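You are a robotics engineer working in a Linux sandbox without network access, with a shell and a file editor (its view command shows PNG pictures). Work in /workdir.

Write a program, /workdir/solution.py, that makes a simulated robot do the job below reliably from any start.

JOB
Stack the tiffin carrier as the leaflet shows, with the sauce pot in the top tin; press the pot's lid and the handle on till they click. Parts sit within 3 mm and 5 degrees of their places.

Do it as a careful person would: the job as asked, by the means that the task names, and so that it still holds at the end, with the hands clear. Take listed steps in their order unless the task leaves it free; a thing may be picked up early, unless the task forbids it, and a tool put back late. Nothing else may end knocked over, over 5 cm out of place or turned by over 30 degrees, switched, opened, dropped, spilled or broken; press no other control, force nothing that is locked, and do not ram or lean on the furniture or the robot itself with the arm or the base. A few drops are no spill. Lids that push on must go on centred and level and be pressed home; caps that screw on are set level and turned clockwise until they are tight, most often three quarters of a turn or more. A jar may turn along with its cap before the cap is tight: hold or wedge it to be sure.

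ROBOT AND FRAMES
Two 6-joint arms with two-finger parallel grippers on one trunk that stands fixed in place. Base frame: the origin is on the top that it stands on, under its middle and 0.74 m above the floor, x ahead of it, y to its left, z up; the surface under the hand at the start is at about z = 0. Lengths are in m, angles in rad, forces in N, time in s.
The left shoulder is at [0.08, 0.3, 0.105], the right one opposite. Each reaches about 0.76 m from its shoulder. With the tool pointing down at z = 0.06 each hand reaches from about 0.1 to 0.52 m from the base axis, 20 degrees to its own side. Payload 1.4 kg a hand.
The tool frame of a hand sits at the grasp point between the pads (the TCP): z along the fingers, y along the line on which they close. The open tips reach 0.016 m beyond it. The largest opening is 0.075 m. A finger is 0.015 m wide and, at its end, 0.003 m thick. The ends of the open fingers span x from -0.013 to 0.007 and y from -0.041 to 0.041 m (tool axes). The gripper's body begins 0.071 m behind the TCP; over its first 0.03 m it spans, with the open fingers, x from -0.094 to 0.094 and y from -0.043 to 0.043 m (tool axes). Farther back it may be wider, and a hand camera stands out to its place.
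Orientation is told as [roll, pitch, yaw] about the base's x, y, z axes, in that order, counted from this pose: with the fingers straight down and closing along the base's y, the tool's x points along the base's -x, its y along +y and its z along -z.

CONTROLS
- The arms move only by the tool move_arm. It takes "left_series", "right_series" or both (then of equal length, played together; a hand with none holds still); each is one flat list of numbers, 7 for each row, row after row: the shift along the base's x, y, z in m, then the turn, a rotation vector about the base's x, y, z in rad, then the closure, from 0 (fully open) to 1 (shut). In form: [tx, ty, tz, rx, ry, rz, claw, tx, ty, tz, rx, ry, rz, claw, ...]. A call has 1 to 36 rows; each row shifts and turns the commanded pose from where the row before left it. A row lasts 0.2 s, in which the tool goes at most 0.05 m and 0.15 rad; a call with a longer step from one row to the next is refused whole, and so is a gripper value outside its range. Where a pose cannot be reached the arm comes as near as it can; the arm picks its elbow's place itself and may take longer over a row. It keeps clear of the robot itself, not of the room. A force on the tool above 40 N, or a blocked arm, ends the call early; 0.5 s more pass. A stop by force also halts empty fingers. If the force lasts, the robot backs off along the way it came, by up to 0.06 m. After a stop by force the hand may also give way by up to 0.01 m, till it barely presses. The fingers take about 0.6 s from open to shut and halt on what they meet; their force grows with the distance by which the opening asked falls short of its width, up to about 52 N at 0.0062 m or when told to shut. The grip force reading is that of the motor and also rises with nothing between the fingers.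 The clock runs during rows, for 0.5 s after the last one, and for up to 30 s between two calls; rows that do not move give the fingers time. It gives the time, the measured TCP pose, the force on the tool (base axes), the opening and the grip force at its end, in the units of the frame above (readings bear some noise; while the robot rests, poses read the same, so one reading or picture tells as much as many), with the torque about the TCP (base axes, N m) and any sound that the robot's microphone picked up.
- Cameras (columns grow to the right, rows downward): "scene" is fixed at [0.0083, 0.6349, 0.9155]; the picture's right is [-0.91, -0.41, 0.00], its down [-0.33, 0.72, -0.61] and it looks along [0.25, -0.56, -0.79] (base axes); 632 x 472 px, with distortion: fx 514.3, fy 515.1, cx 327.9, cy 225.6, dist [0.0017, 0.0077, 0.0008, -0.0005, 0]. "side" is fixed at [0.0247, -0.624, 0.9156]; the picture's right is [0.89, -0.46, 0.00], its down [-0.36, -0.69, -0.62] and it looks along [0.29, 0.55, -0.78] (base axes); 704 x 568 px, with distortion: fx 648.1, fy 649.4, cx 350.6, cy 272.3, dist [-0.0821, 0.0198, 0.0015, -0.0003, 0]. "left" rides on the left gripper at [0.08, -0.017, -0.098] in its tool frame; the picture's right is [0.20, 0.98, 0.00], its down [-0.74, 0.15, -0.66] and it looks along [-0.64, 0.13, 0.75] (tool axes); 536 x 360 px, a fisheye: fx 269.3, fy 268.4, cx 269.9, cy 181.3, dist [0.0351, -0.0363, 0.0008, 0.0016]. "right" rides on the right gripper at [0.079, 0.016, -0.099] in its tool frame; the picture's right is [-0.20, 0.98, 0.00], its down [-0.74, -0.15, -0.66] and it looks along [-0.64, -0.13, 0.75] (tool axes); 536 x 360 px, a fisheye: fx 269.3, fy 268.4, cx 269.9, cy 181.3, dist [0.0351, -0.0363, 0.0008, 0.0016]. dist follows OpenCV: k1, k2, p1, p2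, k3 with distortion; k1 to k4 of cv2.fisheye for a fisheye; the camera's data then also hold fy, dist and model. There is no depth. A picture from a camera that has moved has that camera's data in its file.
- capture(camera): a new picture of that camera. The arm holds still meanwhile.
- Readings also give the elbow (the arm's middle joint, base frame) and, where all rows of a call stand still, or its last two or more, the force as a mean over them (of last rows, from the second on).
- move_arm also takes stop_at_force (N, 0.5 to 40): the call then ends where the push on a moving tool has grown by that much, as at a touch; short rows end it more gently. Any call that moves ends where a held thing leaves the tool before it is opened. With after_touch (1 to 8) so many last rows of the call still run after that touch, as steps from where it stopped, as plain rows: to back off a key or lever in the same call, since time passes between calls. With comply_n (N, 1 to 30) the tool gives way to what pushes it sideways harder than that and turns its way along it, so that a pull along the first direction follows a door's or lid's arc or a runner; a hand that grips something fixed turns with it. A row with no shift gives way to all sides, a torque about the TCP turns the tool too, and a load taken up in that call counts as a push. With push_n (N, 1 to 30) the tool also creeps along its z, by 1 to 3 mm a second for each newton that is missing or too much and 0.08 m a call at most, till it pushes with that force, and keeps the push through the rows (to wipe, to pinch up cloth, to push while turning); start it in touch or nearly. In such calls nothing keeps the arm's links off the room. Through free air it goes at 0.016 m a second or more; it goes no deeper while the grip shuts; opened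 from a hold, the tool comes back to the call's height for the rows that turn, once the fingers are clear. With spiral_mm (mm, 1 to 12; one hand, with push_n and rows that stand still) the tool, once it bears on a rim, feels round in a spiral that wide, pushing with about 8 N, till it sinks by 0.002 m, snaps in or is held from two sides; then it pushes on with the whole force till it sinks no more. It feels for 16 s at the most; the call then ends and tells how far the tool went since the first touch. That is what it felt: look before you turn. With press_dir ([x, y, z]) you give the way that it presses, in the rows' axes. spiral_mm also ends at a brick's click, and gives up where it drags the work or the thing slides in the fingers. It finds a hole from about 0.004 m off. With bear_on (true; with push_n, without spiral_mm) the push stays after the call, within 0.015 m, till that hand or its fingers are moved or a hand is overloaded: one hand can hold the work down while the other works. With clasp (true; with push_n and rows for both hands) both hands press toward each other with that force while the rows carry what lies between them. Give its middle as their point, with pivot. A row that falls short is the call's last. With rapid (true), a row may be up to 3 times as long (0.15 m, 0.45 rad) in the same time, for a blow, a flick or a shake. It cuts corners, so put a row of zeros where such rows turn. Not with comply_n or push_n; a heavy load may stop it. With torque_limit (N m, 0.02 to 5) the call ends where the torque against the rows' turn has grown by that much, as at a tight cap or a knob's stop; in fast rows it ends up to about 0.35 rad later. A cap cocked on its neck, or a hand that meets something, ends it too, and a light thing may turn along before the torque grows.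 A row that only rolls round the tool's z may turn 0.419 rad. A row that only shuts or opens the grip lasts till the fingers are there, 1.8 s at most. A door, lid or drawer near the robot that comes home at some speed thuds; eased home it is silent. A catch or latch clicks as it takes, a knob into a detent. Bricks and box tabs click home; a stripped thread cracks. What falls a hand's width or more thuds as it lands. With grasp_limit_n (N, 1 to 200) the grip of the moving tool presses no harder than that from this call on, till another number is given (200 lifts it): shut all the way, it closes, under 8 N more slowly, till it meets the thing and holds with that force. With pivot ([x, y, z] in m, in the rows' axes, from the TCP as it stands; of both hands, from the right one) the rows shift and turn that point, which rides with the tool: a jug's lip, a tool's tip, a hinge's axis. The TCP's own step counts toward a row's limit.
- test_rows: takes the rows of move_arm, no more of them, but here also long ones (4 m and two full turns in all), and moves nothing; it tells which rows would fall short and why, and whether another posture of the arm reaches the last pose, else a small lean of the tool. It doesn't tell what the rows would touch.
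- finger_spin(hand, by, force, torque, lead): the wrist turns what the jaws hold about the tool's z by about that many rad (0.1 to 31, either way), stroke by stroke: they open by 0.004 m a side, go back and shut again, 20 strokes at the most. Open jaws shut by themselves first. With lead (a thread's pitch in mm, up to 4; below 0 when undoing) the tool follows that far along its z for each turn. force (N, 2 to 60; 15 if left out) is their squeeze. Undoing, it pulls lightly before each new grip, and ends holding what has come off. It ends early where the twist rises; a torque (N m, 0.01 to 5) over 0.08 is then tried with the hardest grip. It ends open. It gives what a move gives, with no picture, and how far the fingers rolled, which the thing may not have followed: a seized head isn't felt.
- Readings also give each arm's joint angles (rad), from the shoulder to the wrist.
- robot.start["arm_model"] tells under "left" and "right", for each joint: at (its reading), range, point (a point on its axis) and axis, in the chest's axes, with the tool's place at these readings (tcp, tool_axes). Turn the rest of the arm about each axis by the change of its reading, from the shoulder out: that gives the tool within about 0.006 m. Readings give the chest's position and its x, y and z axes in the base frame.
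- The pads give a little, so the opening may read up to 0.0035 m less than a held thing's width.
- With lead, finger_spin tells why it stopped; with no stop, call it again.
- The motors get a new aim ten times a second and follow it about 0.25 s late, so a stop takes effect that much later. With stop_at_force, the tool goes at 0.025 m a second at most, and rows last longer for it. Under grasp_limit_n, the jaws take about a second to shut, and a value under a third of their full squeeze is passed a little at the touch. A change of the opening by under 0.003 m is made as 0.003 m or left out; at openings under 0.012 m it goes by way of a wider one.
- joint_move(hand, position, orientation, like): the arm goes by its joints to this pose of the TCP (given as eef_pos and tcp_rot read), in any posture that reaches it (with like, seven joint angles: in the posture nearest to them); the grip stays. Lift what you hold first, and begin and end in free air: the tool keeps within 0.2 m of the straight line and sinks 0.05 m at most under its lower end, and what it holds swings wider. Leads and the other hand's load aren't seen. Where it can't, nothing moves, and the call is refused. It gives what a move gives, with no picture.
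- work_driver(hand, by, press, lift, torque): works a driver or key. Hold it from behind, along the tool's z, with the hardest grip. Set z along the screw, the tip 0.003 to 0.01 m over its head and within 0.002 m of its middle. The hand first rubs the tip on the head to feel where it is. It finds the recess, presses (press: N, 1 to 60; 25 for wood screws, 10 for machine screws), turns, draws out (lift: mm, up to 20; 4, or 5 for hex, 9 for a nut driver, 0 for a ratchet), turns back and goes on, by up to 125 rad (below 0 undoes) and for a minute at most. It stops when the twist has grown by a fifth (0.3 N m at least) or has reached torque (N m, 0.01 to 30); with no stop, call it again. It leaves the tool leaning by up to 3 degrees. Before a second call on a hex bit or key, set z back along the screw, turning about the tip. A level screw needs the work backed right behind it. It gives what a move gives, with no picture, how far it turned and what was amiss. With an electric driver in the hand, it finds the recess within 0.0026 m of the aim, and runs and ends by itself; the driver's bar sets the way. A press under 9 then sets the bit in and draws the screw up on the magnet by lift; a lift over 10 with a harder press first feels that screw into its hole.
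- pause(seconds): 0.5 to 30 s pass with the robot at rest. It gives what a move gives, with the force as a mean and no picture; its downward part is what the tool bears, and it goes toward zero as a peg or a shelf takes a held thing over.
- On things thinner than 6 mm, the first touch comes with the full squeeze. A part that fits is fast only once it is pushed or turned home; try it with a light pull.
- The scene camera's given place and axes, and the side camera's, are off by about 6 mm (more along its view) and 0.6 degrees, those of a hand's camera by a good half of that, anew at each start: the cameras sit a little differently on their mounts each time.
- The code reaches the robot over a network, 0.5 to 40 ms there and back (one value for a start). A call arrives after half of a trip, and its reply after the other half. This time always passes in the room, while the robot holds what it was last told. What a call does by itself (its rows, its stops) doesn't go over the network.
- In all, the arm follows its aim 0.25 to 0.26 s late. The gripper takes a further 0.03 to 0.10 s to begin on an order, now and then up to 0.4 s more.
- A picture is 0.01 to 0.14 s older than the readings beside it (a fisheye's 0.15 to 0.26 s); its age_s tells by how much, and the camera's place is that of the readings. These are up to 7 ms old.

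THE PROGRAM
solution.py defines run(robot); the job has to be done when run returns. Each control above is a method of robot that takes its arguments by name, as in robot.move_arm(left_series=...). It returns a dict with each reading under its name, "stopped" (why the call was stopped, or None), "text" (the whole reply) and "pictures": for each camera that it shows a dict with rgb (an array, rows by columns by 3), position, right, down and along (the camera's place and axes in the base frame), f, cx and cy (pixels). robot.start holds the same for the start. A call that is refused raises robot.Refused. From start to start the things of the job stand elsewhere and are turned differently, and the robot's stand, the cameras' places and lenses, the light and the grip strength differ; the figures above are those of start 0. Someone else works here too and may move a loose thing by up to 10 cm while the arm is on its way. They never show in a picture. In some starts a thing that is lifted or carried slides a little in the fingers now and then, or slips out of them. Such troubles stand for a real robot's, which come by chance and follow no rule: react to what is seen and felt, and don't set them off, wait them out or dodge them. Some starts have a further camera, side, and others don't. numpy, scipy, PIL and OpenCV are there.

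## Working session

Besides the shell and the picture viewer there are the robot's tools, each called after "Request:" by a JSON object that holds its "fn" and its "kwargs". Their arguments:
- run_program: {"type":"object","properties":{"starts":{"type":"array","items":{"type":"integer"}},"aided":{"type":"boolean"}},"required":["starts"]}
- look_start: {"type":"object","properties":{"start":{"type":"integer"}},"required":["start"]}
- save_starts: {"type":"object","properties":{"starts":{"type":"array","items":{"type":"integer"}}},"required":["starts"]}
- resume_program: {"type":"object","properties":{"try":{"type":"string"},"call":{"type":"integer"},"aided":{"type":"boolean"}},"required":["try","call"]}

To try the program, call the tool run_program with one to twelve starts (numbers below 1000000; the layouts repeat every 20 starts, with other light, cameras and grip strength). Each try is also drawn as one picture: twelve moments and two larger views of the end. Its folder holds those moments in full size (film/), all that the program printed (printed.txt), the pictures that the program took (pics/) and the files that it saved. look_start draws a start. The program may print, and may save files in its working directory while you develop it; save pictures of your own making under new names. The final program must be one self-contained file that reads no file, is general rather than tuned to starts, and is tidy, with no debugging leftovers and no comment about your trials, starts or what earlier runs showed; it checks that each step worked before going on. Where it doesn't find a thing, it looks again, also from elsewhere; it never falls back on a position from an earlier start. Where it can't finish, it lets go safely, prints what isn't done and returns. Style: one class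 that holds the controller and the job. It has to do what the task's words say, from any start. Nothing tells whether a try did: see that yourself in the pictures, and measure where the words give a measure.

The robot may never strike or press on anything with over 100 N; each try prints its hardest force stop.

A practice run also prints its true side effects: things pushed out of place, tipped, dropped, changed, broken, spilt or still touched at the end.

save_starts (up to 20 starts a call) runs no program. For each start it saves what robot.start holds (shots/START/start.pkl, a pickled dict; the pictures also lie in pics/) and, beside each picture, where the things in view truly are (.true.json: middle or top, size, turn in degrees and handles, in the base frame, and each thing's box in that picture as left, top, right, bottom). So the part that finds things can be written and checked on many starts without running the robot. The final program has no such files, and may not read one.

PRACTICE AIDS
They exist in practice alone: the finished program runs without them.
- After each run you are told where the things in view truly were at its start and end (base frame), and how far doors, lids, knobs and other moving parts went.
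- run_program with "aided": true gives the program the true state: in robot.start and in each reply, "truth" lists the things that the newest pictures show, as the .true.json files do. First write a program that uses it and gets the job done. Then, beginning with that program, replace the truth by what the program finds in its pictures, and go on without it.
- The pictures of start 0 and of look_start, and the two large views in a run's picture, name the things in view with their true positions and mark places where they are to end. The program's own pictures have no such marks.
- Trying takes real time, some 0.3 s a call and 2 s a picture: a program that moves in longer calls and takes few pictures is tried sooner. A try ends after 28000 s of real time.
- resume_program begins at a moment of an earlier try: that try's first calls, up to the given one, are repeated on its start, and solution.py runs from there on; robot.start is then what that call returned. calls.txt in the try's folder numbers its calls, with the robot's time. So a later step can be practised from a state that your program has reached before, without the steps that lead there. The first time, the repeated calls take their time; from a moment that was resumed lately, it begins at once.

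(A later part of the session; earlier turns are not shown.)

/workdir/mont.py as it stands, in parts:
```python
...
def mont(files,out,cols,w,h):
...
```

Request:
{"fn": "run_program", "kwargs": {"starts": [4000,4001,4002,4003,4004,4005,4006,4007,4008,4009,4010,4011]}}

```text
start 4000: the program ran to its end; ended at 1187 s after 776 calls; force stops 0; side effects: none; picture: runs/027_start4000/film.png
truly, at the start (base frame, m): green tiffin tin middle [0.45, -0.392, 0.031], turned 4.0 degrees; yellow tiffin tin middle [0.196, 0.04, 0.031], turned 124.0 degrees; blue tiffin tin middle [0.214, -0.206, 0.031], turned 107.0 degrees; pink tiffin tin middle [0.494, 0.386, 0.03], turned -26.0 degrees; white sauce pot middle [0.314, 0.426, 0.02], turned 136.0 degrees; cream tiffin cover middle [0.42, 0.165, 0.022], turned -90.0 degrees; red pot lid middle [0.405, -0.259, 0.016], turned 136.0 degrees; tiffin handle middle [0.403, -0.16, 0.037], turned 0.0 degrees; tiffin frame middle [0.355, 0.0, 0.113], turned -90.0 degrees; grey drying board middle [0.335, 0.0, 0.004], turned -90.0 degrees; tiffin carrier leaflet middle [0.587, 0.0, 0.133], turned -90.0 degrees; label feeder middle [0.271, -0.65, 0.038], turned -90.0 degrees; delivery label middle [0.245, -0.65, 0.075], turned -90.0 degrees
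truly, at the end (base frame, m): green tiffin tin middle [0.356, 0.001, 0.035], turned 90.0 degrees; yellow tiffin tin middle [0.356, 0.001, 0.076], turned 90.0 degrees; blue tiffin tin middle [0.356, 0.0, 0.117], turned -90.0 degrees; pink tiffin tin middle [0.356, 0.0, 0.158], turned -90.0 degrees; white sauce pot middle [0.358, 0.001, 0.155], turned -12.0 degrees; cream tiffin cover middle [0.357, -0.001, 0.19], turned -109.0 degrees; red pot lid middle [0.358, 0.001, 0.166], turned -175.0 degrees; tiffin handle middle [0.355, 0.0, 0.234], turned 90.0 degrees; tiffin frame middle [0.355, 0.0, 0.113], turned -90.0 degrees; delivery label middle [0.245, -0.65, 0.075], turned -90.0 degrees; grey drying board middle [0.335, 0.0, 0.004], turned -90.0 degrees; label feeder middle [0.271, -0.65, 0.038], turned -90.0 degrees; prawn dumpling pack middle [0.075, -0.665, 0.02], turned -87.0 degrees
The tiffin carrier is stacked and closed.

start 4001: the program ran to its end; ended at 1257 s after 791 calls; force stops 0; side effects: none; picture: runs/027_start4001/film.png
truly, at the start (base frame, m): green tiffin tin middle [0.352, -0.288, 0.031], turned 81.0 degrees; yellow tiffin tin middle [0.252, 0.303, 0.031], turned 58.0 degrees; blue tiffin tin middle [0.24, 0.084, 0.031], turned -1.0 degrees; pink tiffin tin middle [0.508, 0.47, 0.031], turned -147.0 degrees; white sauce pot middle [0.351, 0.516, 0.022], turned 63.0 degrees; cream tiffin cover middle [0.47, 0.265, 0.022], turned -90.0 degrees; red pot lid middle [0.321, -0.161, 0.016], turned -176.0 degrees; tiffin handle middle [0.359, -0.07, 0.019], turned -33.0 degrees; tiffin frame middle [0.405, 0.1, 0.113], turned -90.0 degrees; grey drying board middle [0.385, 0.1, 0.004], turned -90.0 degrees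; label feeder middle [0.321, -0.55, 0.038], turned -90.0 degrees; delivery label middle [0.295, -0.55, 0.075], turned -90.0 degrees; tiffin carrier leaflet middle [0.641, 0.028, 0.133], turned -91.0 degrees; prawn dumpling pack middle [0.125, -0.565, 0.02], turned -87.0 degrees
truly, at the end (base frame, m): green tiffin tin middle [0.406, 0.1, 0.035], turned 90.0 degrees; yellow tiffin tin middle [0.406, 0.1, 0.076], turned -90.0 degrees; blue tiffin tin middle [0.405, 0.099, 0.117], turned -90.0 degrees; pink tiffin tin middle [0.405, 0.1, 0.158], turned 90.0 degrees; white sauce pot middle [0.406, 0.1, 0.155], turned 4.0 degrees; cream tiffin cover middle [0.406, 0.1, 0.19], turned -121.0 degrees; tiffin handle middle [0.405, 0.1, 0.234], turned 90.0 degrees; delivery label middle [0.295, -0.55, 0.075], turned -90.0 degrees; label feeder middle [0.321, -0.55, 0.038], turned -90.0 degrees; tiffin frame middle [0.405, 0.1, 0.113], turned -90.0 degrees; grey drying board middle [0.385, 0.1, 0.004], turned -90.0 degrees; prawn dumpling pack middle [0.125, -0.565, 0.02], turned -87.0 degrees; chicken dumpling pack middle [0.025, -0.565, 0.02], turned -87.0 degrees
The tiffin carrier is stacked and closed.

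start 4002: the program ran to its end; ended at 1181 s after 783 calls; force stops 0; side effects: none; picture: runs/027_start4002/film.png
truly, at the start (base frame, m): green tiffin tin middle [0.534, -0.379, 0.031], turned -179.0 degrees; yellow tiffin tin middle [0.244, 0.064, 0.031], turned 98.0 degrees; blue tiffin tin middle [0.234, -0.11, 0.031], turned 167.0 degrees; pink tiffin tin middle [0.409, 0.354, 0.031], turned 2.0 degrees; white sauce pot middle [0.36, 0.244, 0.022], turned -32.0 degrees; cream tiffin cover middle [0.47, 0.165, 0.022], turned -90.0 degrees; red pot lid middle [0.345, -0.286, 0.016], turned -118.0 degrees; tiffin handle middle [0.453, -0.16, 0.037], turned 0.0 degrees; tiffin frame middle [0.405, 0.0, 0.113], turned -90.0 degrees; grey drying board middle [0.385, 0.0, 0.004], turned -90.0 degrees; label feeder middle [0.321, -0.65, 0.038], turned -90.0 degrees; delivery label middle [0.295, -0.65, 0.075], turned -90.0 degrees; tiffin carrier leaflet middle [0.637, 0.0, 0.133], turned -90.0 degrees
truly, at the end (base frame, m): green tiffin tin middle [0.406, 0.001, 0.035], turned -90.0 degrees; yellow tiffin tin middle [0.406, 0.0, 0.076], turned 90.0 degrees; blue tiffin tin middle [0.406, 0.0, 0.117], turned 91.0 degrees; pink tiffin tin middle [0.406, 0.0, 0.158], turned -90.0 degrees; white sauce pot middle [0.407, 0.001, 0.155], turned -44.0 degrees; cream tiffin cover middle [0.407, -0.001, 0.19], turned -110.0 degrees; red pot lid middle [0.407, 0.001, 0.166], turned -99.0 degrees; tiffin handle middle [0.405, 0.0, 0.234], turned 90.0 degrees; delivery label middle [0.295, -0.65, 0.075], turned -90.0 degrees; tiffin frame middle [0.405, 0.0, 0.113], turned -90.0 degrees; label feeder middle [0.321, -0.65, 0.038], turned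 -90.0 degrees; grey drying board middle [0.385, 0.0, 0.004], turned -90.0 degrees; prawn dumpling pack middle [0.125, -0.665, 0.02], turned -87.0 degrees
The tiffin carrier is stacked and closed.

start 4003: the program ran to its end; ended at 1312 s after 827 calls; force stops 0; side effects: none; picture: runs/027_start4003/film.png
truly, at the start (base frame, m): green tiffin tin middle [0.505, -0.291, 0.031], turned -145.0 degrees; yellow tiffin tin middle [0.213, 0.218, 0.029], turned 76.0 degrees; blue tiffin tin middle [0.235, 0.016, 0.031], turned 176.0 degrees; pink tiffin tin middle [0.449, 0.455, 0.031], turned 29.0 degrees; white sauce pot middle [0.312, 0.352, 0.022], turned 28.0 degrees; cream tiffin cover middle [0.47, 0.265, 0.022], turned -90.0 degrees; red pot lid middle [0.338, -0.248, 0.016], turned -47.0 degrees; tiffin handle middle [0.432, -0.053, 0.019], turned -126.0 degrees; tiffin frame middle [0.405, 0.1, 0.113], turned -90.0 degrees; grey drying board middle [0.385, 0.1, 0.004], turned -90.0 degrees; label feeder middle [0.321, -0.55, 0.038], turned -90.0 degrees; delivery label middle [0.295, -0.55, 0.075], turned -90.0 degrees; tiffin carrier leaflet middle [0.637, 0.1, 0.133], turned -90.0 degrees; prawn dumpling pack middle [0.125, -0.565, 0.02], turned -87.0 degrees
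truly, at the end (base frame, m): green tiffin tin middle [0.407, 0.1, 0.035], turned -90.0 degrees; yellow tiffin tin middle [0.407, 0.099, 0.076], turned 90.0 degrees; blue tiffin tin middle [0.406, 0.1, 0.117], turned -90.0 degrees; pink tiffin tin middle [0.405, 0.1, 0.158], turned -90.0 degrees; white sauce pot middle [0.406, 0.1, 0.155], turned -10.0 degrees; cream tiffin cover middle [0.406, 0.1, 0.19], turned -120.0 degrees; red pot lid middle [0.406, 0.1, 0.166], turned -8.0 degrees; tiffin handle middle [0.406, 0.1, 0.234], turned 90.0 degrees; delivery label middle [0.295, -0.55, 0.075], turned -90.0 degrees; label feeder middle [0.321, -0.55, 0.038], turned -90.0 degrees; tiffin frame middle [0.406, 0.1, 0.113], turned -90.0 degrees; grey drying board middle [0.385, 0.1, 0.004], turned -90.0 degrees; prawn dumpling pack middle [0.125, -0.565, 0.02], turned -87.0 degrees; chicken dumpling pack middle [0.025, -0.565, 0.02], turned -87.0 degrees
truly, parts that move: brown carton left top flap turns from 90 (shut) to 0 (open) degrees: 0 at the start, 0 to 0 on the way, 0 at the end
The tiffin carrier is stacked and closed.

start 4004: the program ran to its end; ended at 1250 s after 813 calls; force stops 0; side effects: none; picture: runs/027_start4004/film.png
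truly, at the start (base frame, m): green tiffin tin middle [0.552, -0.273, 0.029], turned -8.0 degrees; yellow tiffin tin middle [0.202, 0.294, 0.028], turned -119.0 degrees; blue tiffin tin middle [0.249, -0.113, 0.031], turned -168.0 degrees; pink tiffin tin middle [0.342, 0.499, 0.031], turned 37.0 degrees; white sauce pot middle [0.338, 0.363, 0.022], turned -58.0 degrees; cream tiffin cover middle [0.47, 0.265, 0.022], turned -90.0 degrees; red pot lid middle [0.321, -0.259, 0.016], turned -55.0 degrees; tiffin handle middle [0.453, -0.06, 0.037], turned 0.0 degrees; tiffin frame middle [0.405, 0.1, 0.113], turned -90.0 degrees; grey drying board middle [0.385, 0.1, 0.004], turned -90.0 degrees; label feeder middle [0.321, -0.55, 0.038], turned -90.0 degrees; delivery label middle [0.295, -0.55, 0.075], turned -90.0 degrees; tiffin carrier leaflet middle [0.637, 0.1, 0.133], turned -90.0 degrees; prawn dumpling pack middle [0.125, -0.565, 0.02], turned -87.0 degrees
truly, at the end (base frame, m): green tiffin tin middle [0.405, 0.101, 0.035], turned 90.0 degrees; yellow tiffin tin middle [0.406, 0.1, 0.076], turned 91.0 degrees; blue tiffin tin middle [0.405, 0.1, 0.117], turned -90.0 degrees; pink tiffin tin middle [0.404, 0.099, 0.157], turned -90.0 degrees; cream tiffin cover middle [0.405, 0.1, 0.19], turned -120.0 degrees; red pot lid middle [0.405, 0.099, 0.166], turned -45.0 degrees; tiffin handle middle [0.405, 0.1, 0.234], turned -89.0 degrees; delivery label middle [0.295, -0.55, 0.075], turned -90.0 degrees; label feeder middle [0.321, -0.55, 0.038], turned -90.0 degrees; tiffin frame middle [0.405, 0.1, 0.113], turned -90.0 degrees; grey drying board middle [0.385, 0.1, 0.004], turned -90.0 degrees; prawn dumpling pack middle [0.125, -0.565, 0.02],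 turned -87.0 degrees; chicken dumpling pack middle [0.025, -0.565, 0.02], turned -87.0 degrees
The tiffin carrier is stacked and closed.

start 4005: the program ran to its end; ended at 1302 s after 817 calls; force stops 0; side effects: none; picture: runs/027_start4005/film.png
truly, at the start (base frame, m): green tiffin tin middle [0.501, -0.319, 0.031], turned -31.0 degrees; yellow tiffin tin middle [0.263, 0.19, 0.031], turned -39.0 degrees; blue tiffin tin middle [0.221, -0.17, 0.029], turned 139.0 degrees; pink tiffin tin middle [0.505, 0.427, 0.03], turned 47.0 degrees; white sauce pot middle [0.317, 0.397, 0.022], turned -36.0 degrees; cream tiffin cover middle [0.47, 0.165, 0.022], turned -90.0 degrees; red pot lid middle [0.336, -0.375, 0.016], turned -164.0 degrees; tiffin handle middle [0.453, -0.16, 0.037], turned 0.0 degrees; tiffin frame middle [0.405, 0.0, 0.113], turned -90.0 degrees; grey drying board middle [0.385, 0.0, 0.004], turned -90.0 degrees; label feeder middle [0.321, -0.65, 0.038], turned -90.0 degrees; delivery label middle [0.295, -0.65, 0.075], turned -90.0 degrees; tiffin carrier leaflet middle [0.637, 0.0, 0.133], turned -90.0 degrees
truly, at the end (base frame, m): green tiffin tin middle [0.405, 0.001, 0.035], turned 90.0 degrees; yellow tiffin tin middle [0.405, 0.001, 0.076], turned -89.0 degrees; blue tiffin tin middle [0.406, 0.001, 0.117], turned 90.0 degrees; pink tiffin tin middle [0.406, 0.0, 0.158], turned -90.0 degrees; white sauce pot middle [0.407, 0.0, 0.155], turned -63.0 degrees; cream tiffin cover middle [0.407, 0.0, 0.19], turned -110.0 degrees; red pot lid middle [0.407, 0.0, 0.166], turned -133.0 degrees; tiffin handle middle [0.405, 0.0, 0.234], turned 90.0 degrees; delivery label middle [0.295, -0.65,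 0.075], turned -90.0 degrees; tiffin frame middle [0.405, 0.0, 0.113], turned -90.0 degrees; grey drying board middle [0.385, 0.0, 0.004], turned -90.0 degrees; label feeder middle [0.321, -0.65, 0.038], turned -90.0 degrees; prawn dumpling pack middle [0.125, -0.665, 0.02], turned -87.0 degrees
Setback: the pot part slipped out of the fingers.
The tiffin carrier is stacked and closed.

start 4006: the program ran to its end; ended at 1572 s after 1037 calls; force stops 0; side effects: none; picture: runs/027_start4006/film.png
truly, at the start (base frame, m): green tiffin tin middle [0.555, -0.246, 0.029], turned 86.0 degrees; yellow tiffin tin middle [0.233, 0.283, 0.031], turned -175.0 degrees; blue tiffin tin middle [0.215, -0.006, 0.029], turned 86.0 degrees; pink tiffin tin middle [0.473, 0.508, 0.031], turned 179.0 degrees; white sauce pot middle [0.494, 0.374, 0.022], turned 140.0 degrees; cream tiffin cover middle [0.47, 0.265, 0.022], turned -90.0 degrees; red pot lid middle [0.402, -0.235, 0.016], turned -58.0 degrees; tiffin handle middle [0.403, -0.108, 0.019], turned -72.0 degrees; tiffin frame middle [0.405, 0.1, 0.113], turned -90.0 degrees; grey drying board middle [0.385, 0.1, 0.004], turned -90.0 degrees; label feeder middle [0.321, -0.55, 0.038], turned -90.0 degrees; delivery label middle [0.295, -0.55, 0.075], turned -90.0 degrees; tiffin carrier leaflet middle [0.637, 0.1, 0.133], turned -90.0 degrees; prawn dumpling pack middle [0.125, -0.565, 0.02], turned -87.0 degrees
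truly, at the end (base frame, m): green tiffin tin middle [0.406, 0.101, 0.035], turned 90.0 degrees; yellow tiffin tin middle [0.406, 0.1, 0.076], turned 90.0 degrees; blue tiffin tin middle [0.406, 0.099, 0.117], turned 90.0 degrees; pink tiffin tin middle [0.405, 0.099, 0.158], turned 91.0 degrees; white sauce pot middle [0.406, 0.098, 0.155], turned 122.0 degrees; cream tiffin cover middle [0.406, 0.099, 0.19], turned -135.0 degrees; red pot lid middle [0.406, 0.098, 0.166], turned -24.0 degrees; tiffin handle middle [0.405, 0.1, 0.234], turned 90.0 degrees; delivery label middle [0.295, -0.55, 0.075], turned -90.0 degrees; tiffin frame middle [0.405, 0.1, 0.113], turned -90.0 degrees; grey drying board middle [0.385, 0.1, 0.004], turned -90.0 degrees; label feeder middle [0.321, -0.55, 0.038], turned -90.0 degrees; prawn dumpling pack middle [0.125, -0.565, 0.02], turned -87.0 degrees; chicken dumpling pack middle [0.025, -0.565, 0.02], turned -87.0 degrees
truly, parts that move: brown carton left top flap turns from 90 (shut) to 0 (open) degrees: 0 at the start, 0 to 0 on the way, 0 at the end
Setback: the lid part is not where it was.
Setback: the cover part slipped out of the fingers.
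Setback: the handle part slipped out of the fingers.
The tiffin carrier is stacked and closed.

start 4007: the program ran to its end; ended at 1305 s after 799 calls; force stops 0; side effects: none; picture: runs/027_start4007/film.png
truly, at the start (base frame, m): green tiffin tin middle [0.526, -0.255, 0.031], turned -161.0 degrees; yellow tiffin tin middle [0.263, 0.319, 0.031], turned 110.0 degrees; blue tiffin tin middle [0.218, -0.119, 0.029], turned -66.0 degrees; pink tiffin tin middle [0.488, 0.441, 0.031], turned 150.0 degrees; white sauce pot middle [0.33, 0.485, 0.022], turned -103.0 degrees; cream tiffin cover middle [0.47, 0.265, 0.022], turned -90.0 degrees; red pot lid middle [0.338, -0.288, 0.016], turned 25.0 degrees; tiffin handle middle [0.453, -0.06, 0.037], turned 0.0 degrees; tiffin frame middle [0.405, 0.1, 0.113], turned -90.0 degrees; grey drying board middle [0.385, 0.1, 0.004], turned -90.0 degrees; label feeder middle [0.321, -0.55, 0.038], turned -90.0 degrees; delivery label middle [0.295, -0.55, 0.075], turned -90.0 degrees; tiffin carrier leaflet middle [0.644, 0.099, 0.133], turned -90.0 degrees; prawn dumpling pack middle [0.125, -0.565, 0.02], turned -87.0 degrees
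truly, at the end (base frame, m): green tiffin tin middle [0.406, 0.101, 0.035], turned -90.0 degrees; yellow tiffin tin middle [0.405, 0.099, 0.076], turned 90.0 degrees; blue tiffin tin middle [0.405, 0.1, 0.117], turned -90.0 degrees; pink tiffin tin middle [0.404, 0.1, 0.157], turned 90.0 degrees; white sauce pot middle [0.403, 0.101, 0.155], turned -152.0 degrees; cream tiffin cover middle [0.404, 0.099, 0.19], turned -109.0 degrees; red pot lid middle [0.403, 0.101, 0.166], turned 95.0 degrees; tiffin handle middle [0.405, 0.1, 0.234], turned -90.0 degrees; delivery label middle [0.295, -0.55, 0.075], turned -90.0 degrees; label feeder middle [0.321, -0.55, 0.038], turned -90.0 degrees; tiffin frame middle [0.405, 0.1, 0.113], turned -90.0 degrees; grey drying board middle [0.385, 0.1, 0.004], turned -90.0 degrees; prawn dumpling pack middle [0.125, -0.565, 0.02], turned -87.0 degrees; chicken dumpling pack middle [0.025, -0.565, 0.02], turned -87.0 degrees
The tiffin carrier is stacked and closed.

start 4008: the program ran to its end; ended at 1327 s after 833 calls; force stops 0; side effects: none; picture: runs/027_start4008/film.png
truly, at the start (base frame, m): green tiffin tin middle [0.452, -0.335, 0.031], turned 88.0 degrees; yellow tiffin tin middle [0.205, 0.19, 0.031], turned 97.0 degrees; blue tiffin tin middle [0.219, -0.094, 0.031], turned 81.0 degrees; pink tiffin tin middle [0.439, 0.459, 0.031], turned -119.0 degrees; white sauce pot middle [0.263, 0.428, 0.022], turned -141.0 degrees; cream tiffin cover middle [0.42, 0.215, 0.022], turned -90.0 degrees; red pot lid middle [0.281, -0.341, 0.016], turned -54.0 degrees; tiffin handle middle [0.395, -0.161, 0.019], turned -80.0 degrees; tiffin frame middle [0.355, 0.05, 0.113], turned -90.0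 degrees; grey drying board middle [0.335, 0.05, 0.004], turned -90.0 degrees; tiffin carrier leaflet middle [0.587, 0.05, 0.133], turned -90.0 degrees; label feeder middle [0.271, -0.6, 0.038], turned -90.0 degrees; delivery label middle [0.245, -0.6, 0.075], turned -90.0 degrees
truly, at the end (base frame, m): green tiffin tin middle [0.356, 0.05, 0.035], turned 90.0 degrees; yellow tiffin tin middle [0.355, 0.05, 0.076], turned 90.0 degrees; blue tiffin tin middle [0.355, 0.05, 0.117], turned 90.0 degrees; pink tiffin tin middle [0.356, 0.049, 0.158], turned 90.0 degrees; white sauce pot middle [0.356, 0.049, 0.155], turned 129.0 degrees; cream tiffin cover middle [0.357, 0.049, 0.19], turned -119.0 degrees; red pot lid middle [0.356, 0.049, 0.166], turned 36.0 degrees; tiffin handle middle [0.355, 0.05, 0.234], turned 90.0 degrees; delivery label middle [0.245, -0.6, 0.075], turned -90.0 degrees; tiffin frame middle [0.355, 0.05, 0.113], turned -90.0 degrees; label feeder middle [0.271, -0.6, 0.038], turned -90.0 degrees; grey drying board middle [0.335, 0.05, 0.004], turned -90.0 degrees; prawn dumpling pack middle [0.075, -0.615, 0.02], turned -87.0 degrees; chicken dumpling pack middle [-0.025, -0.615, 0.02], turned -87.0 degrees
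Setback: the yellow part slipped out of the fingers.
The tiffin carrier is stacked and closed.

start 4009: the program ran to its end; ended at 1194 s after 752 calls; force stops 0; side effects: none; picture: runs/027_start4009/film.png
truly, at the start (base frame, m): green tiffin tin middle [0.439, -0.364, 0.031], turned 175.0 degrees; yellow tiffin tin middle [0.21, 0.206, 0.028], turned -97.0 degrees; blue tiffin tin middle [0.235, -0.01, 0.031], turned 112.0 degrees; pink tiffin tin middle [0.512, 0.308, 0.031], turned 17.0 degrees; white sauce pot middle [0.335, 0.392, 0.022], turned -74.0 degrees; cream tiffin cover middle [0.47, 0.165, 0.022], turned -90.0 degrees; red pot lid middle [0.311, -0.336, 0.016], turned -89.0 degrees; tiffin handle middle [0.324, -0.22, 0.019], turned -71.0 degrees; tiffin frame middle [0.405, 0.0, 0.113], turned -90.0 degrees; grey drying board middle [0.385, 0.0, 0.004], turned -90.0 degrees; label feeder middle [0.321, -0.65, 0.038], turned -90.0 degrees; delivery label middle [0.295, -0.65, 0.075], turned -90.0 degrees; tiffin carrier leaflet middle [0.637, 0.0, 0.133], turned -90.0 degrees
truly, at the end (base frame, m): green tiffin tin middle [0.406, 0.001, 0.035], turned -90.0 degrees; yellow tiffin tin middle [0.405, 0.001, 0.076], turned -90.0 degrees; blue tiffin tin middle [0.405, 0.001, 0.117], turned 90.0 degrees; pink tiffin tin middle [0.404, 0.0, 0.158], turned -89.0 degrees; white sauce pot middle [0.405, 0.0, 0.155], turned -115.0 degrees; cream tiffin cover middle [0.405, -0.001, 0.19], turned -109.0 degrees; red pot lid middle [0.405, 0.0, 0.166], turned -40.0 degrees; tiffin handle middle [0.405, 0.0, 0.234], turned 90.0 degrees; delivery label middle [0.295, -0.65, 0.075], turned -90.0 degrees; tiffin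 frame middle [0.405, 0.0, 0.113], turned -90.0 degrees; grey drying board middle [0.385, 0.0, 0.004], turned -90.0 degrees; label feeder middle [0.321, -0.65, 0.038], turned -90.0 degrees; prawn dumpling pack middle [0.125, -0.665, 0.02], turned -87.0 degrees
The tiffin carrier is stacked and closed.

start 4010: the program ran to its end; ended at 1703 s after 1031 calls; force stops 0; side effects: none; picture: runs/027_start4010/film.png
truly, at the start (base frame, m): green tiffin tin middle [0.442, -0.238, 0.031], turned 93.0 degrees; yellow tiffin tin middle [0.267, 0.267, 0.031], turned -23.0 degrees; blue tiffin tin middle [0.225, -0.151, 0.03], turned 24.0 degrees; pink tiffin tin middle [0.499, 0.452, 0.031], turned -123.0 degrees; white sauce pot middle [0.335, 0.4, 0.022], turned -90.0 degrees; cream tiffin cover middle [0.451, 0.261, 0.022], turned 91.0 degrees; red pot lid middle [0.553, -0.212, 0.013], turned -41.0 degrees; tiffin handle middle [0.453, -0.11, 0.037], turned 0.0 degrees; tiffin frame middle [0.405, 0.05, 0.113], turned -90.0 degrees; grey drying board middle [0.385, 0.05, 0.004], turned -90.0 degrees; label feeder middle [0.321, -0.6, 0.038], turned -90.0 degrees; delivery label middle [0.295, -0.6, 0.075], turned -90.0 degrees; tiffin carrier leaflet middle [0.637, 0.05, 0.133], turned -90.0 degrees; prawn dumpling pack middle [0.125, -0.615, 0.02], turned -87.0 degrees
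truly, at the end (base frame, m): green tiffin tin middle [0.406, 0.05, 0.035], turned 90.0 degrees; yellow tiffin tin middle [0.406, 0.05, 0.076], turned -90.0 degrees; blue tiffin tin middle [0.406, 0.05, 0.117], turned 90.0 degrees; pink tiffin tin middle [0.406, 0.05, 0.158], turned 90.0 degrees; white sauce pot middle [0.407, 0.051, 0.155], turned -71.0 degrees; cream tiffin cover middle [0.407, 0.051, 0.19], turned 61.0 degrees; red pot lid middle [0.407, 0.051, 0.166], turned -74.0 degrees; tiffin handle middle [0.405, 0.05, 0.234], turned -90.0 degrees; delivery label middle [0.295, -0.6, 0.075], turned -90.0 degrees; label feeder middle [0.321, -0.6, 0.038], turned -90.0 degrees; tiffin frame middle [0.405, 0.05, 0.113], turned -90.0 degrees; grey drying board middle [0.385, 0.05, 0.004], turned -90.0 degrees; prawn dumpling pack middle [0.125, -0.615, 0.02], turned -87.0 degrees; chicken dumpling pack middle [0.025, -0.615, 0.02], turned -87.0 degrees
Setback: the yellow part slipped out of the fingers.
Setback: the pot part slipped out of the fingers.
Setback: the pot part slipped out of the fingers.
Setback: the pot part slipped out of the fingers.
Setback: no hand gets at the pot part.
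Setback: the lid part slipped out of the fingers.
The tiffin carrier is stacked and closed.

start 4011: the program ran to its end; ended at 1390 s after 923 calls; force stops 0; side effects: none; picture: runs/027_start4011/film.png
truly, at the start (base frame, m): green tiffin tin middle [0.405, -0.23, 0.031], turned 104.0 degrees; yellow tiffin tin middle [0.188, 0.176, 0.031], turned -3.0 degrees; blue tiffin tin middle [0.22, -0.138, 0.031], turned 18.0 degrees; pink tiffin tin middle [0.496, 0.398, 0.03], turned 30.0 degrees; white sauce pot middle [0.346, 0.37, 0.022], turned -135.0 degrees; cream tiffin cover middle [0.42, 0.215, 0.022], turned -90.0 degrees; red pot lid middle [0.31, -0.374, 0.015], turned 4.0 degrees; tiffin handle middle [0.403, -0.11, 0.037], turned 0.0 degrees; tiffin frame middle [0.355, 0.05, 0.113], turned -90.0 degrees; grey drying board middle [0.335, 0.05, 0.004], turned -90.0 degrees; tiffin carrier leaflet middle [0.59, 0.052, 0.133], turned -90.0 degrees; label feeder middle [0.271, -0.6, 0.038], turned -90.0 degrees; delivery label middle [0.245, -0.6, 0.075], turned -90.0 degrees
truly, at the end (base frame, m): green tiffin tin middle [0.356, 0.051, 0.035], turned 90.0 degrees; yellow tiffin tin middle [0.356, 0.051, 0.076], turned -90.0 degrees; blue tiffin tin middle [0.355, 0.05, 0.117], turned 89.0 degrees; pink tiffin tin middle [0.355, 0.049, 0.158], turned -91.0 degrees; white sauce pot middle [0.355, 0.048, 0.155], turned 156.0 degrees; cream tiffin cover middle [0.356, 0.048, 0.19], turned -119.0 degrees; red pot lid middle [0.355, 0.048, 0.166], turned 107.0 degrees; tiffin handle middle [0.355, 0.05, 0.234], turned 90.0 degrees; tiffin frame middle [0.355, 0.05, 0.113], turned -90.0 degrees; delivery label middle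 [0.245, -0.6, 0.075], turned -90.0 degrees; grey drying board middle [0.335, 0.05, 0.004], turned -90.0 degrees; label feeder middle [0.271, -0.6, 0.038], turned -90.0 degrees; prawn dumpling pack middle [0.075, -0.615, 0.02], turned -87.0 degrees; chicken dumpling pack middle [-0.025, -0.615, 0.02], turned -87.0 degrees
truly, parts that move: brown carton left top flap turns from 90 (shut) to 0 (open) degrees: 0 at the start, 0 to 0 on the way, 0 at the end
The tiffin carrier is stacked and closed.
```

```bash
cd /workdir; ls runs/027_start4001 runs/027_start4001/film; cat runs/027_start4010/printed.txt
```

```text
runs/027_start4001:
calls.txt
film
film.png
pics
printed.txt
solution.py

runs/027_start4001/film:
00_0s.png
01_49s.png
02_85s.png
03_139s.png
04_194s.png
05_304s.png
06_426s.png
07_620s.png
08_728s.png
09_899s.png
10_1056s.png
11_1257s.png
Setback: the yellow part slipped out of the fingers.
Setback: the pot part slipped out of the fingers.
Setback: the pot part slipped out of the fingers.
Setback: the pot part slipped out of the fingers.
Setback: no hand gets at the pot part.
Setback: the lid part slipped out of the fingers.
The tiffin carrier is stacked and closed.
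```

View /workdir/runs/027_start4001/film.png

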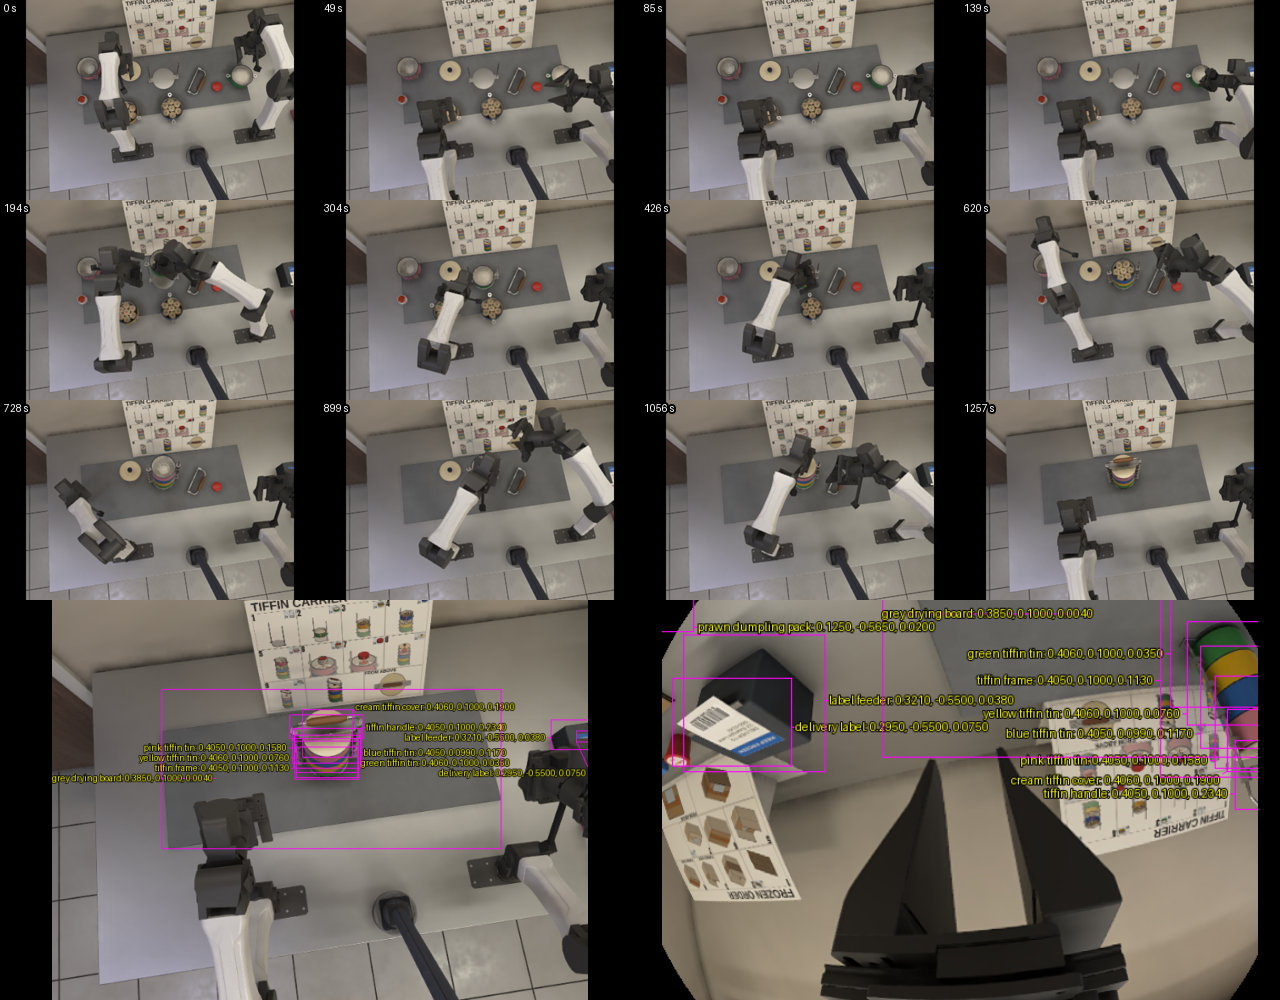

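View /workdir/start0/pics/000_side.png

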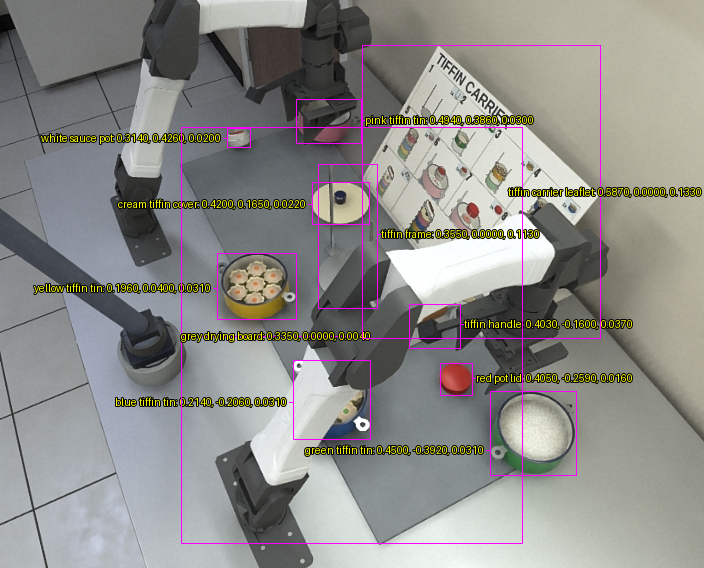

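```bash
cd /workdir && ls runs/027_start4001/pics | wc -l; ls runs/027_start4001/pics | tail -40 | tr '\n' ' '; echo; head -5 runs/027_start4001/calls.txt; grep -n -i -E "click|snap|thud" runs/027_start400[14]/calls.txt runs/027_start4010/calls.txt | cut -c1-260 | head -30; cat mont.py
```

```text
324
744_right.json 744_right.png 745_left.json 745_left.png 751_right.json 751_right.png 752_left.json 752_left.png 758_right.json 758_right.png 764_right.json 764_right.png 769_right.json 769_right.png 776_right.json 776_right.png 788_left.json 788_left.png 789_right.json 789_right.png 799_left.json 799_left.png 800_right.json 800_right.png 808_left.json 808_left.png 809_right.json 809_right.png 819_left.json 819_left.png 820_right.json 820_right.png 833_left.json 833_left.png 834_right.json 834_right.png 845_left.json 845_left.png 846_right.json 846_right.png 
1 6.2 s move_arm
2 7.2 s pause
3 13.5 s move_arm
4 14.6 s pause
5 14.6 s capture
import sys
from PIL import Image, ImageDraw
def mont(files,out,cols,w,h):
    rows=(len(files)+cols-1)//cols
    M=Image.new('RGB',(cols*w,rows*h))
    for i,f in enumerate(files):
        im=Image.open(f).convert('RGB'); s=min(w/im.width,h/im.height)
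        im=im.resize((int(im.width*s),int(im.height*s)),Image.LANCZOS)
        ImageDraw.Draw(im).text((3,3),'/'.join(f.split('/')[-3:]),fill=(255,255,0))
        M.paste(im,((i%cols)*w,(i//cols)*h))
    M.save(out)
if __name__=='__main__':
    mont(sys.argv[5:],sys.argv[1],int(sys.argv[2]),int(sys.argv[3]),int(sys.argv[4]))
```

View /workdir/runs/027_start4010/film.png

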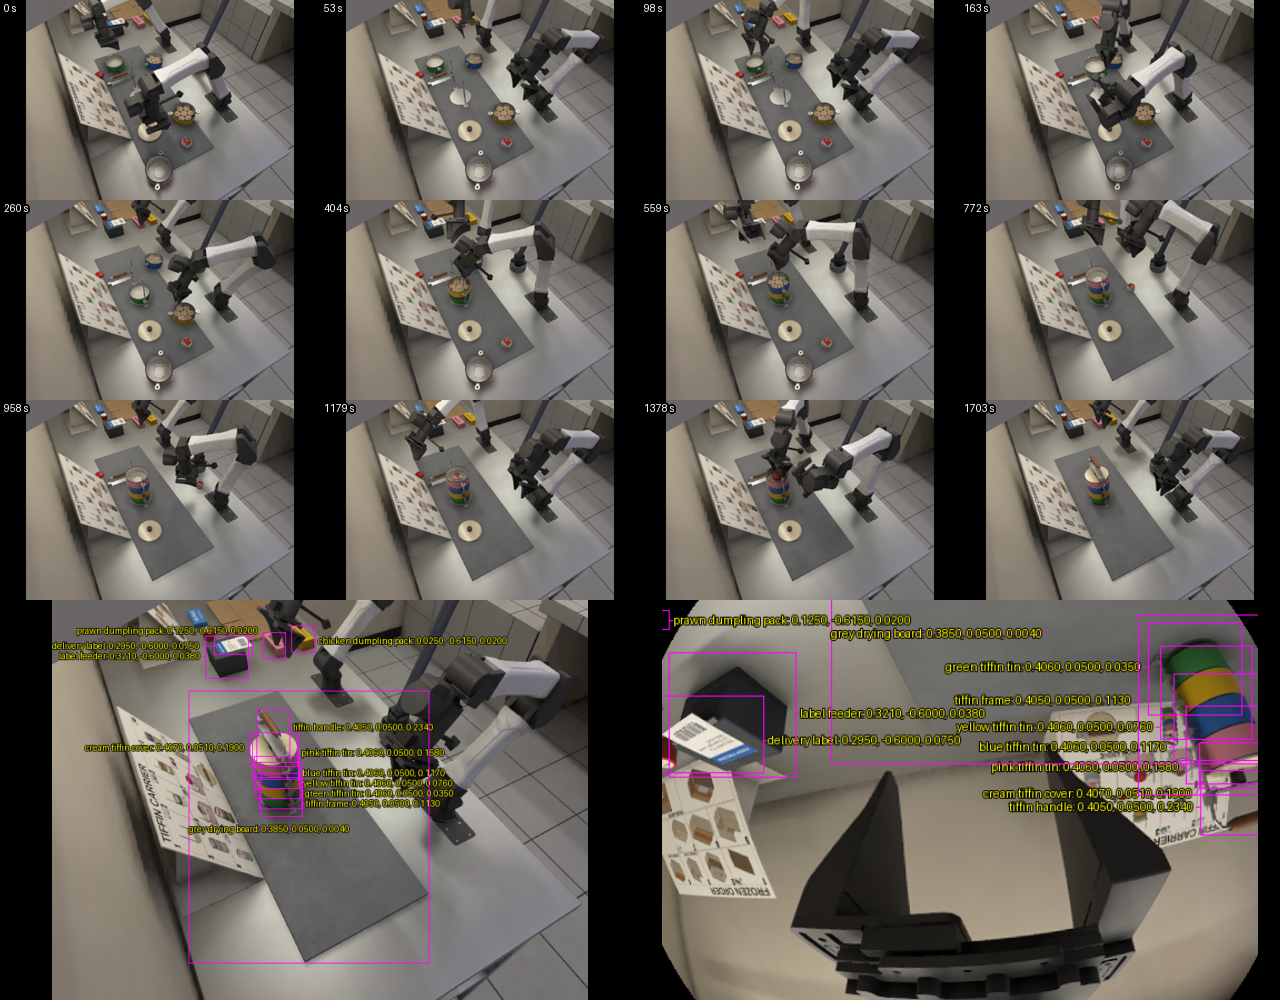

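```bash
cd /workdir && python - <<'E'
from PIL import Image
import glob,re
def near(run,t):
    calls=[l.split() for l in open(f'runs/{run}/calls.txt')]
    return [(int(c[0]),float(c[1]),c[3]) for c in calls]
for run in ['027_start4010']:
    c=near(run,0)
    print([x for x in c if 700<x[1]<1100 and x[2]=='capture'][:200])
print(sorted(glob.glob('runs/027_start4010/pics/*scene.png')))
print(sorted(glob.glob('runs/027_start4001/pics/*scene.png')))
print(sorted(glob.glob('runs/027_start4004/pics/*scene.png')))
E
ls runs/027_start4004/film
```

```text
[(435, 720.8, 'capture'), (442, 730.1, 'capture'), (446, 734.9, 'capture'), (458, 751.2, 'capture'), (475, 789.8, 'capture'), (480, 798.7, 'capture'), (483, 802.7, 'capture'), (491, 815.9, 'capture'), (494, 822.5, 'capture'), (509, 851.3, 'capture'), (512, 859.0, 'capture'), (515, 867.1, 'capture'), (524, 887.7, 'capture'), (531, 895.9, 'capture'), (542, 912.0, 'capture'), (550, 936.2, 'capture'), (553, 944.9, 'capture'), (559, 967.1, 'capture'), (572, 981.5, 'capture'), (599, 1016.1, 'capture'), (625, 1062.6, 'capture'), (630, 1071.6, 'capture'), (635, 1077.6, 'capture'), (642, 1088.9, 'capture')]
['runs/027_start4010/pics/000_scene.png', 'runs/027_start4010/pics/007_scene.png']
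['runs/027_start4001/pics/000_scene.png', 'runs/027_start4001/pics/007_scene.png', 'runs/027_start4001/pics/050_scene.png']
['runs/027_start4004/pics/000_scene.png', 'runs/027_start4004/pics/007_scene.png']
00_0s.png
01_35s.png
02_86s.png
03_128s.png
04_186s.png
05_292s.png
06_411s.png
07_637s.png
08_750s.png
09_876s.png
10_1085s.png
11_1250s.png
```

```bash
cd /workdir && python - <<'E'
import glob,json,re
from mont import mont
def pics(run):
    fs=sorted(glob.glob(f'runs/{run}/pics/*.png'))
    return [f for f in fs if not re.search(r'/000_',f)]
def timed(run):
    calls=[l.split() for l in open(f'runs/{run}/calls.txt')]
    caps=[float(c[1]) for c in calls if c[3]=='capture']
    fs=pics(run)
    print(run,len(caps),len(fs))
    return list(zip(caps,fs))
a=timed('027_start4010')
sel=[f for t,f in a if 780<t<1020]
print(len(sel))
mont(sel[:16],'v/p4010.png',4,400,270)
for r in ['027_start4001','027_start4004']:
    a=timed(r)
    sel=[f for t,f in a if 760<t<1080]
    print(len(sel))
    sel=sel[::max(1,len(sel)//16)][:16]
    mont(sel,f'v/p{r[-4:]}.png',4,400,270)
E
```

```text
027_start4010 182 182
16
027_start4001 158 158
39
027_start4004 156 156
37
```

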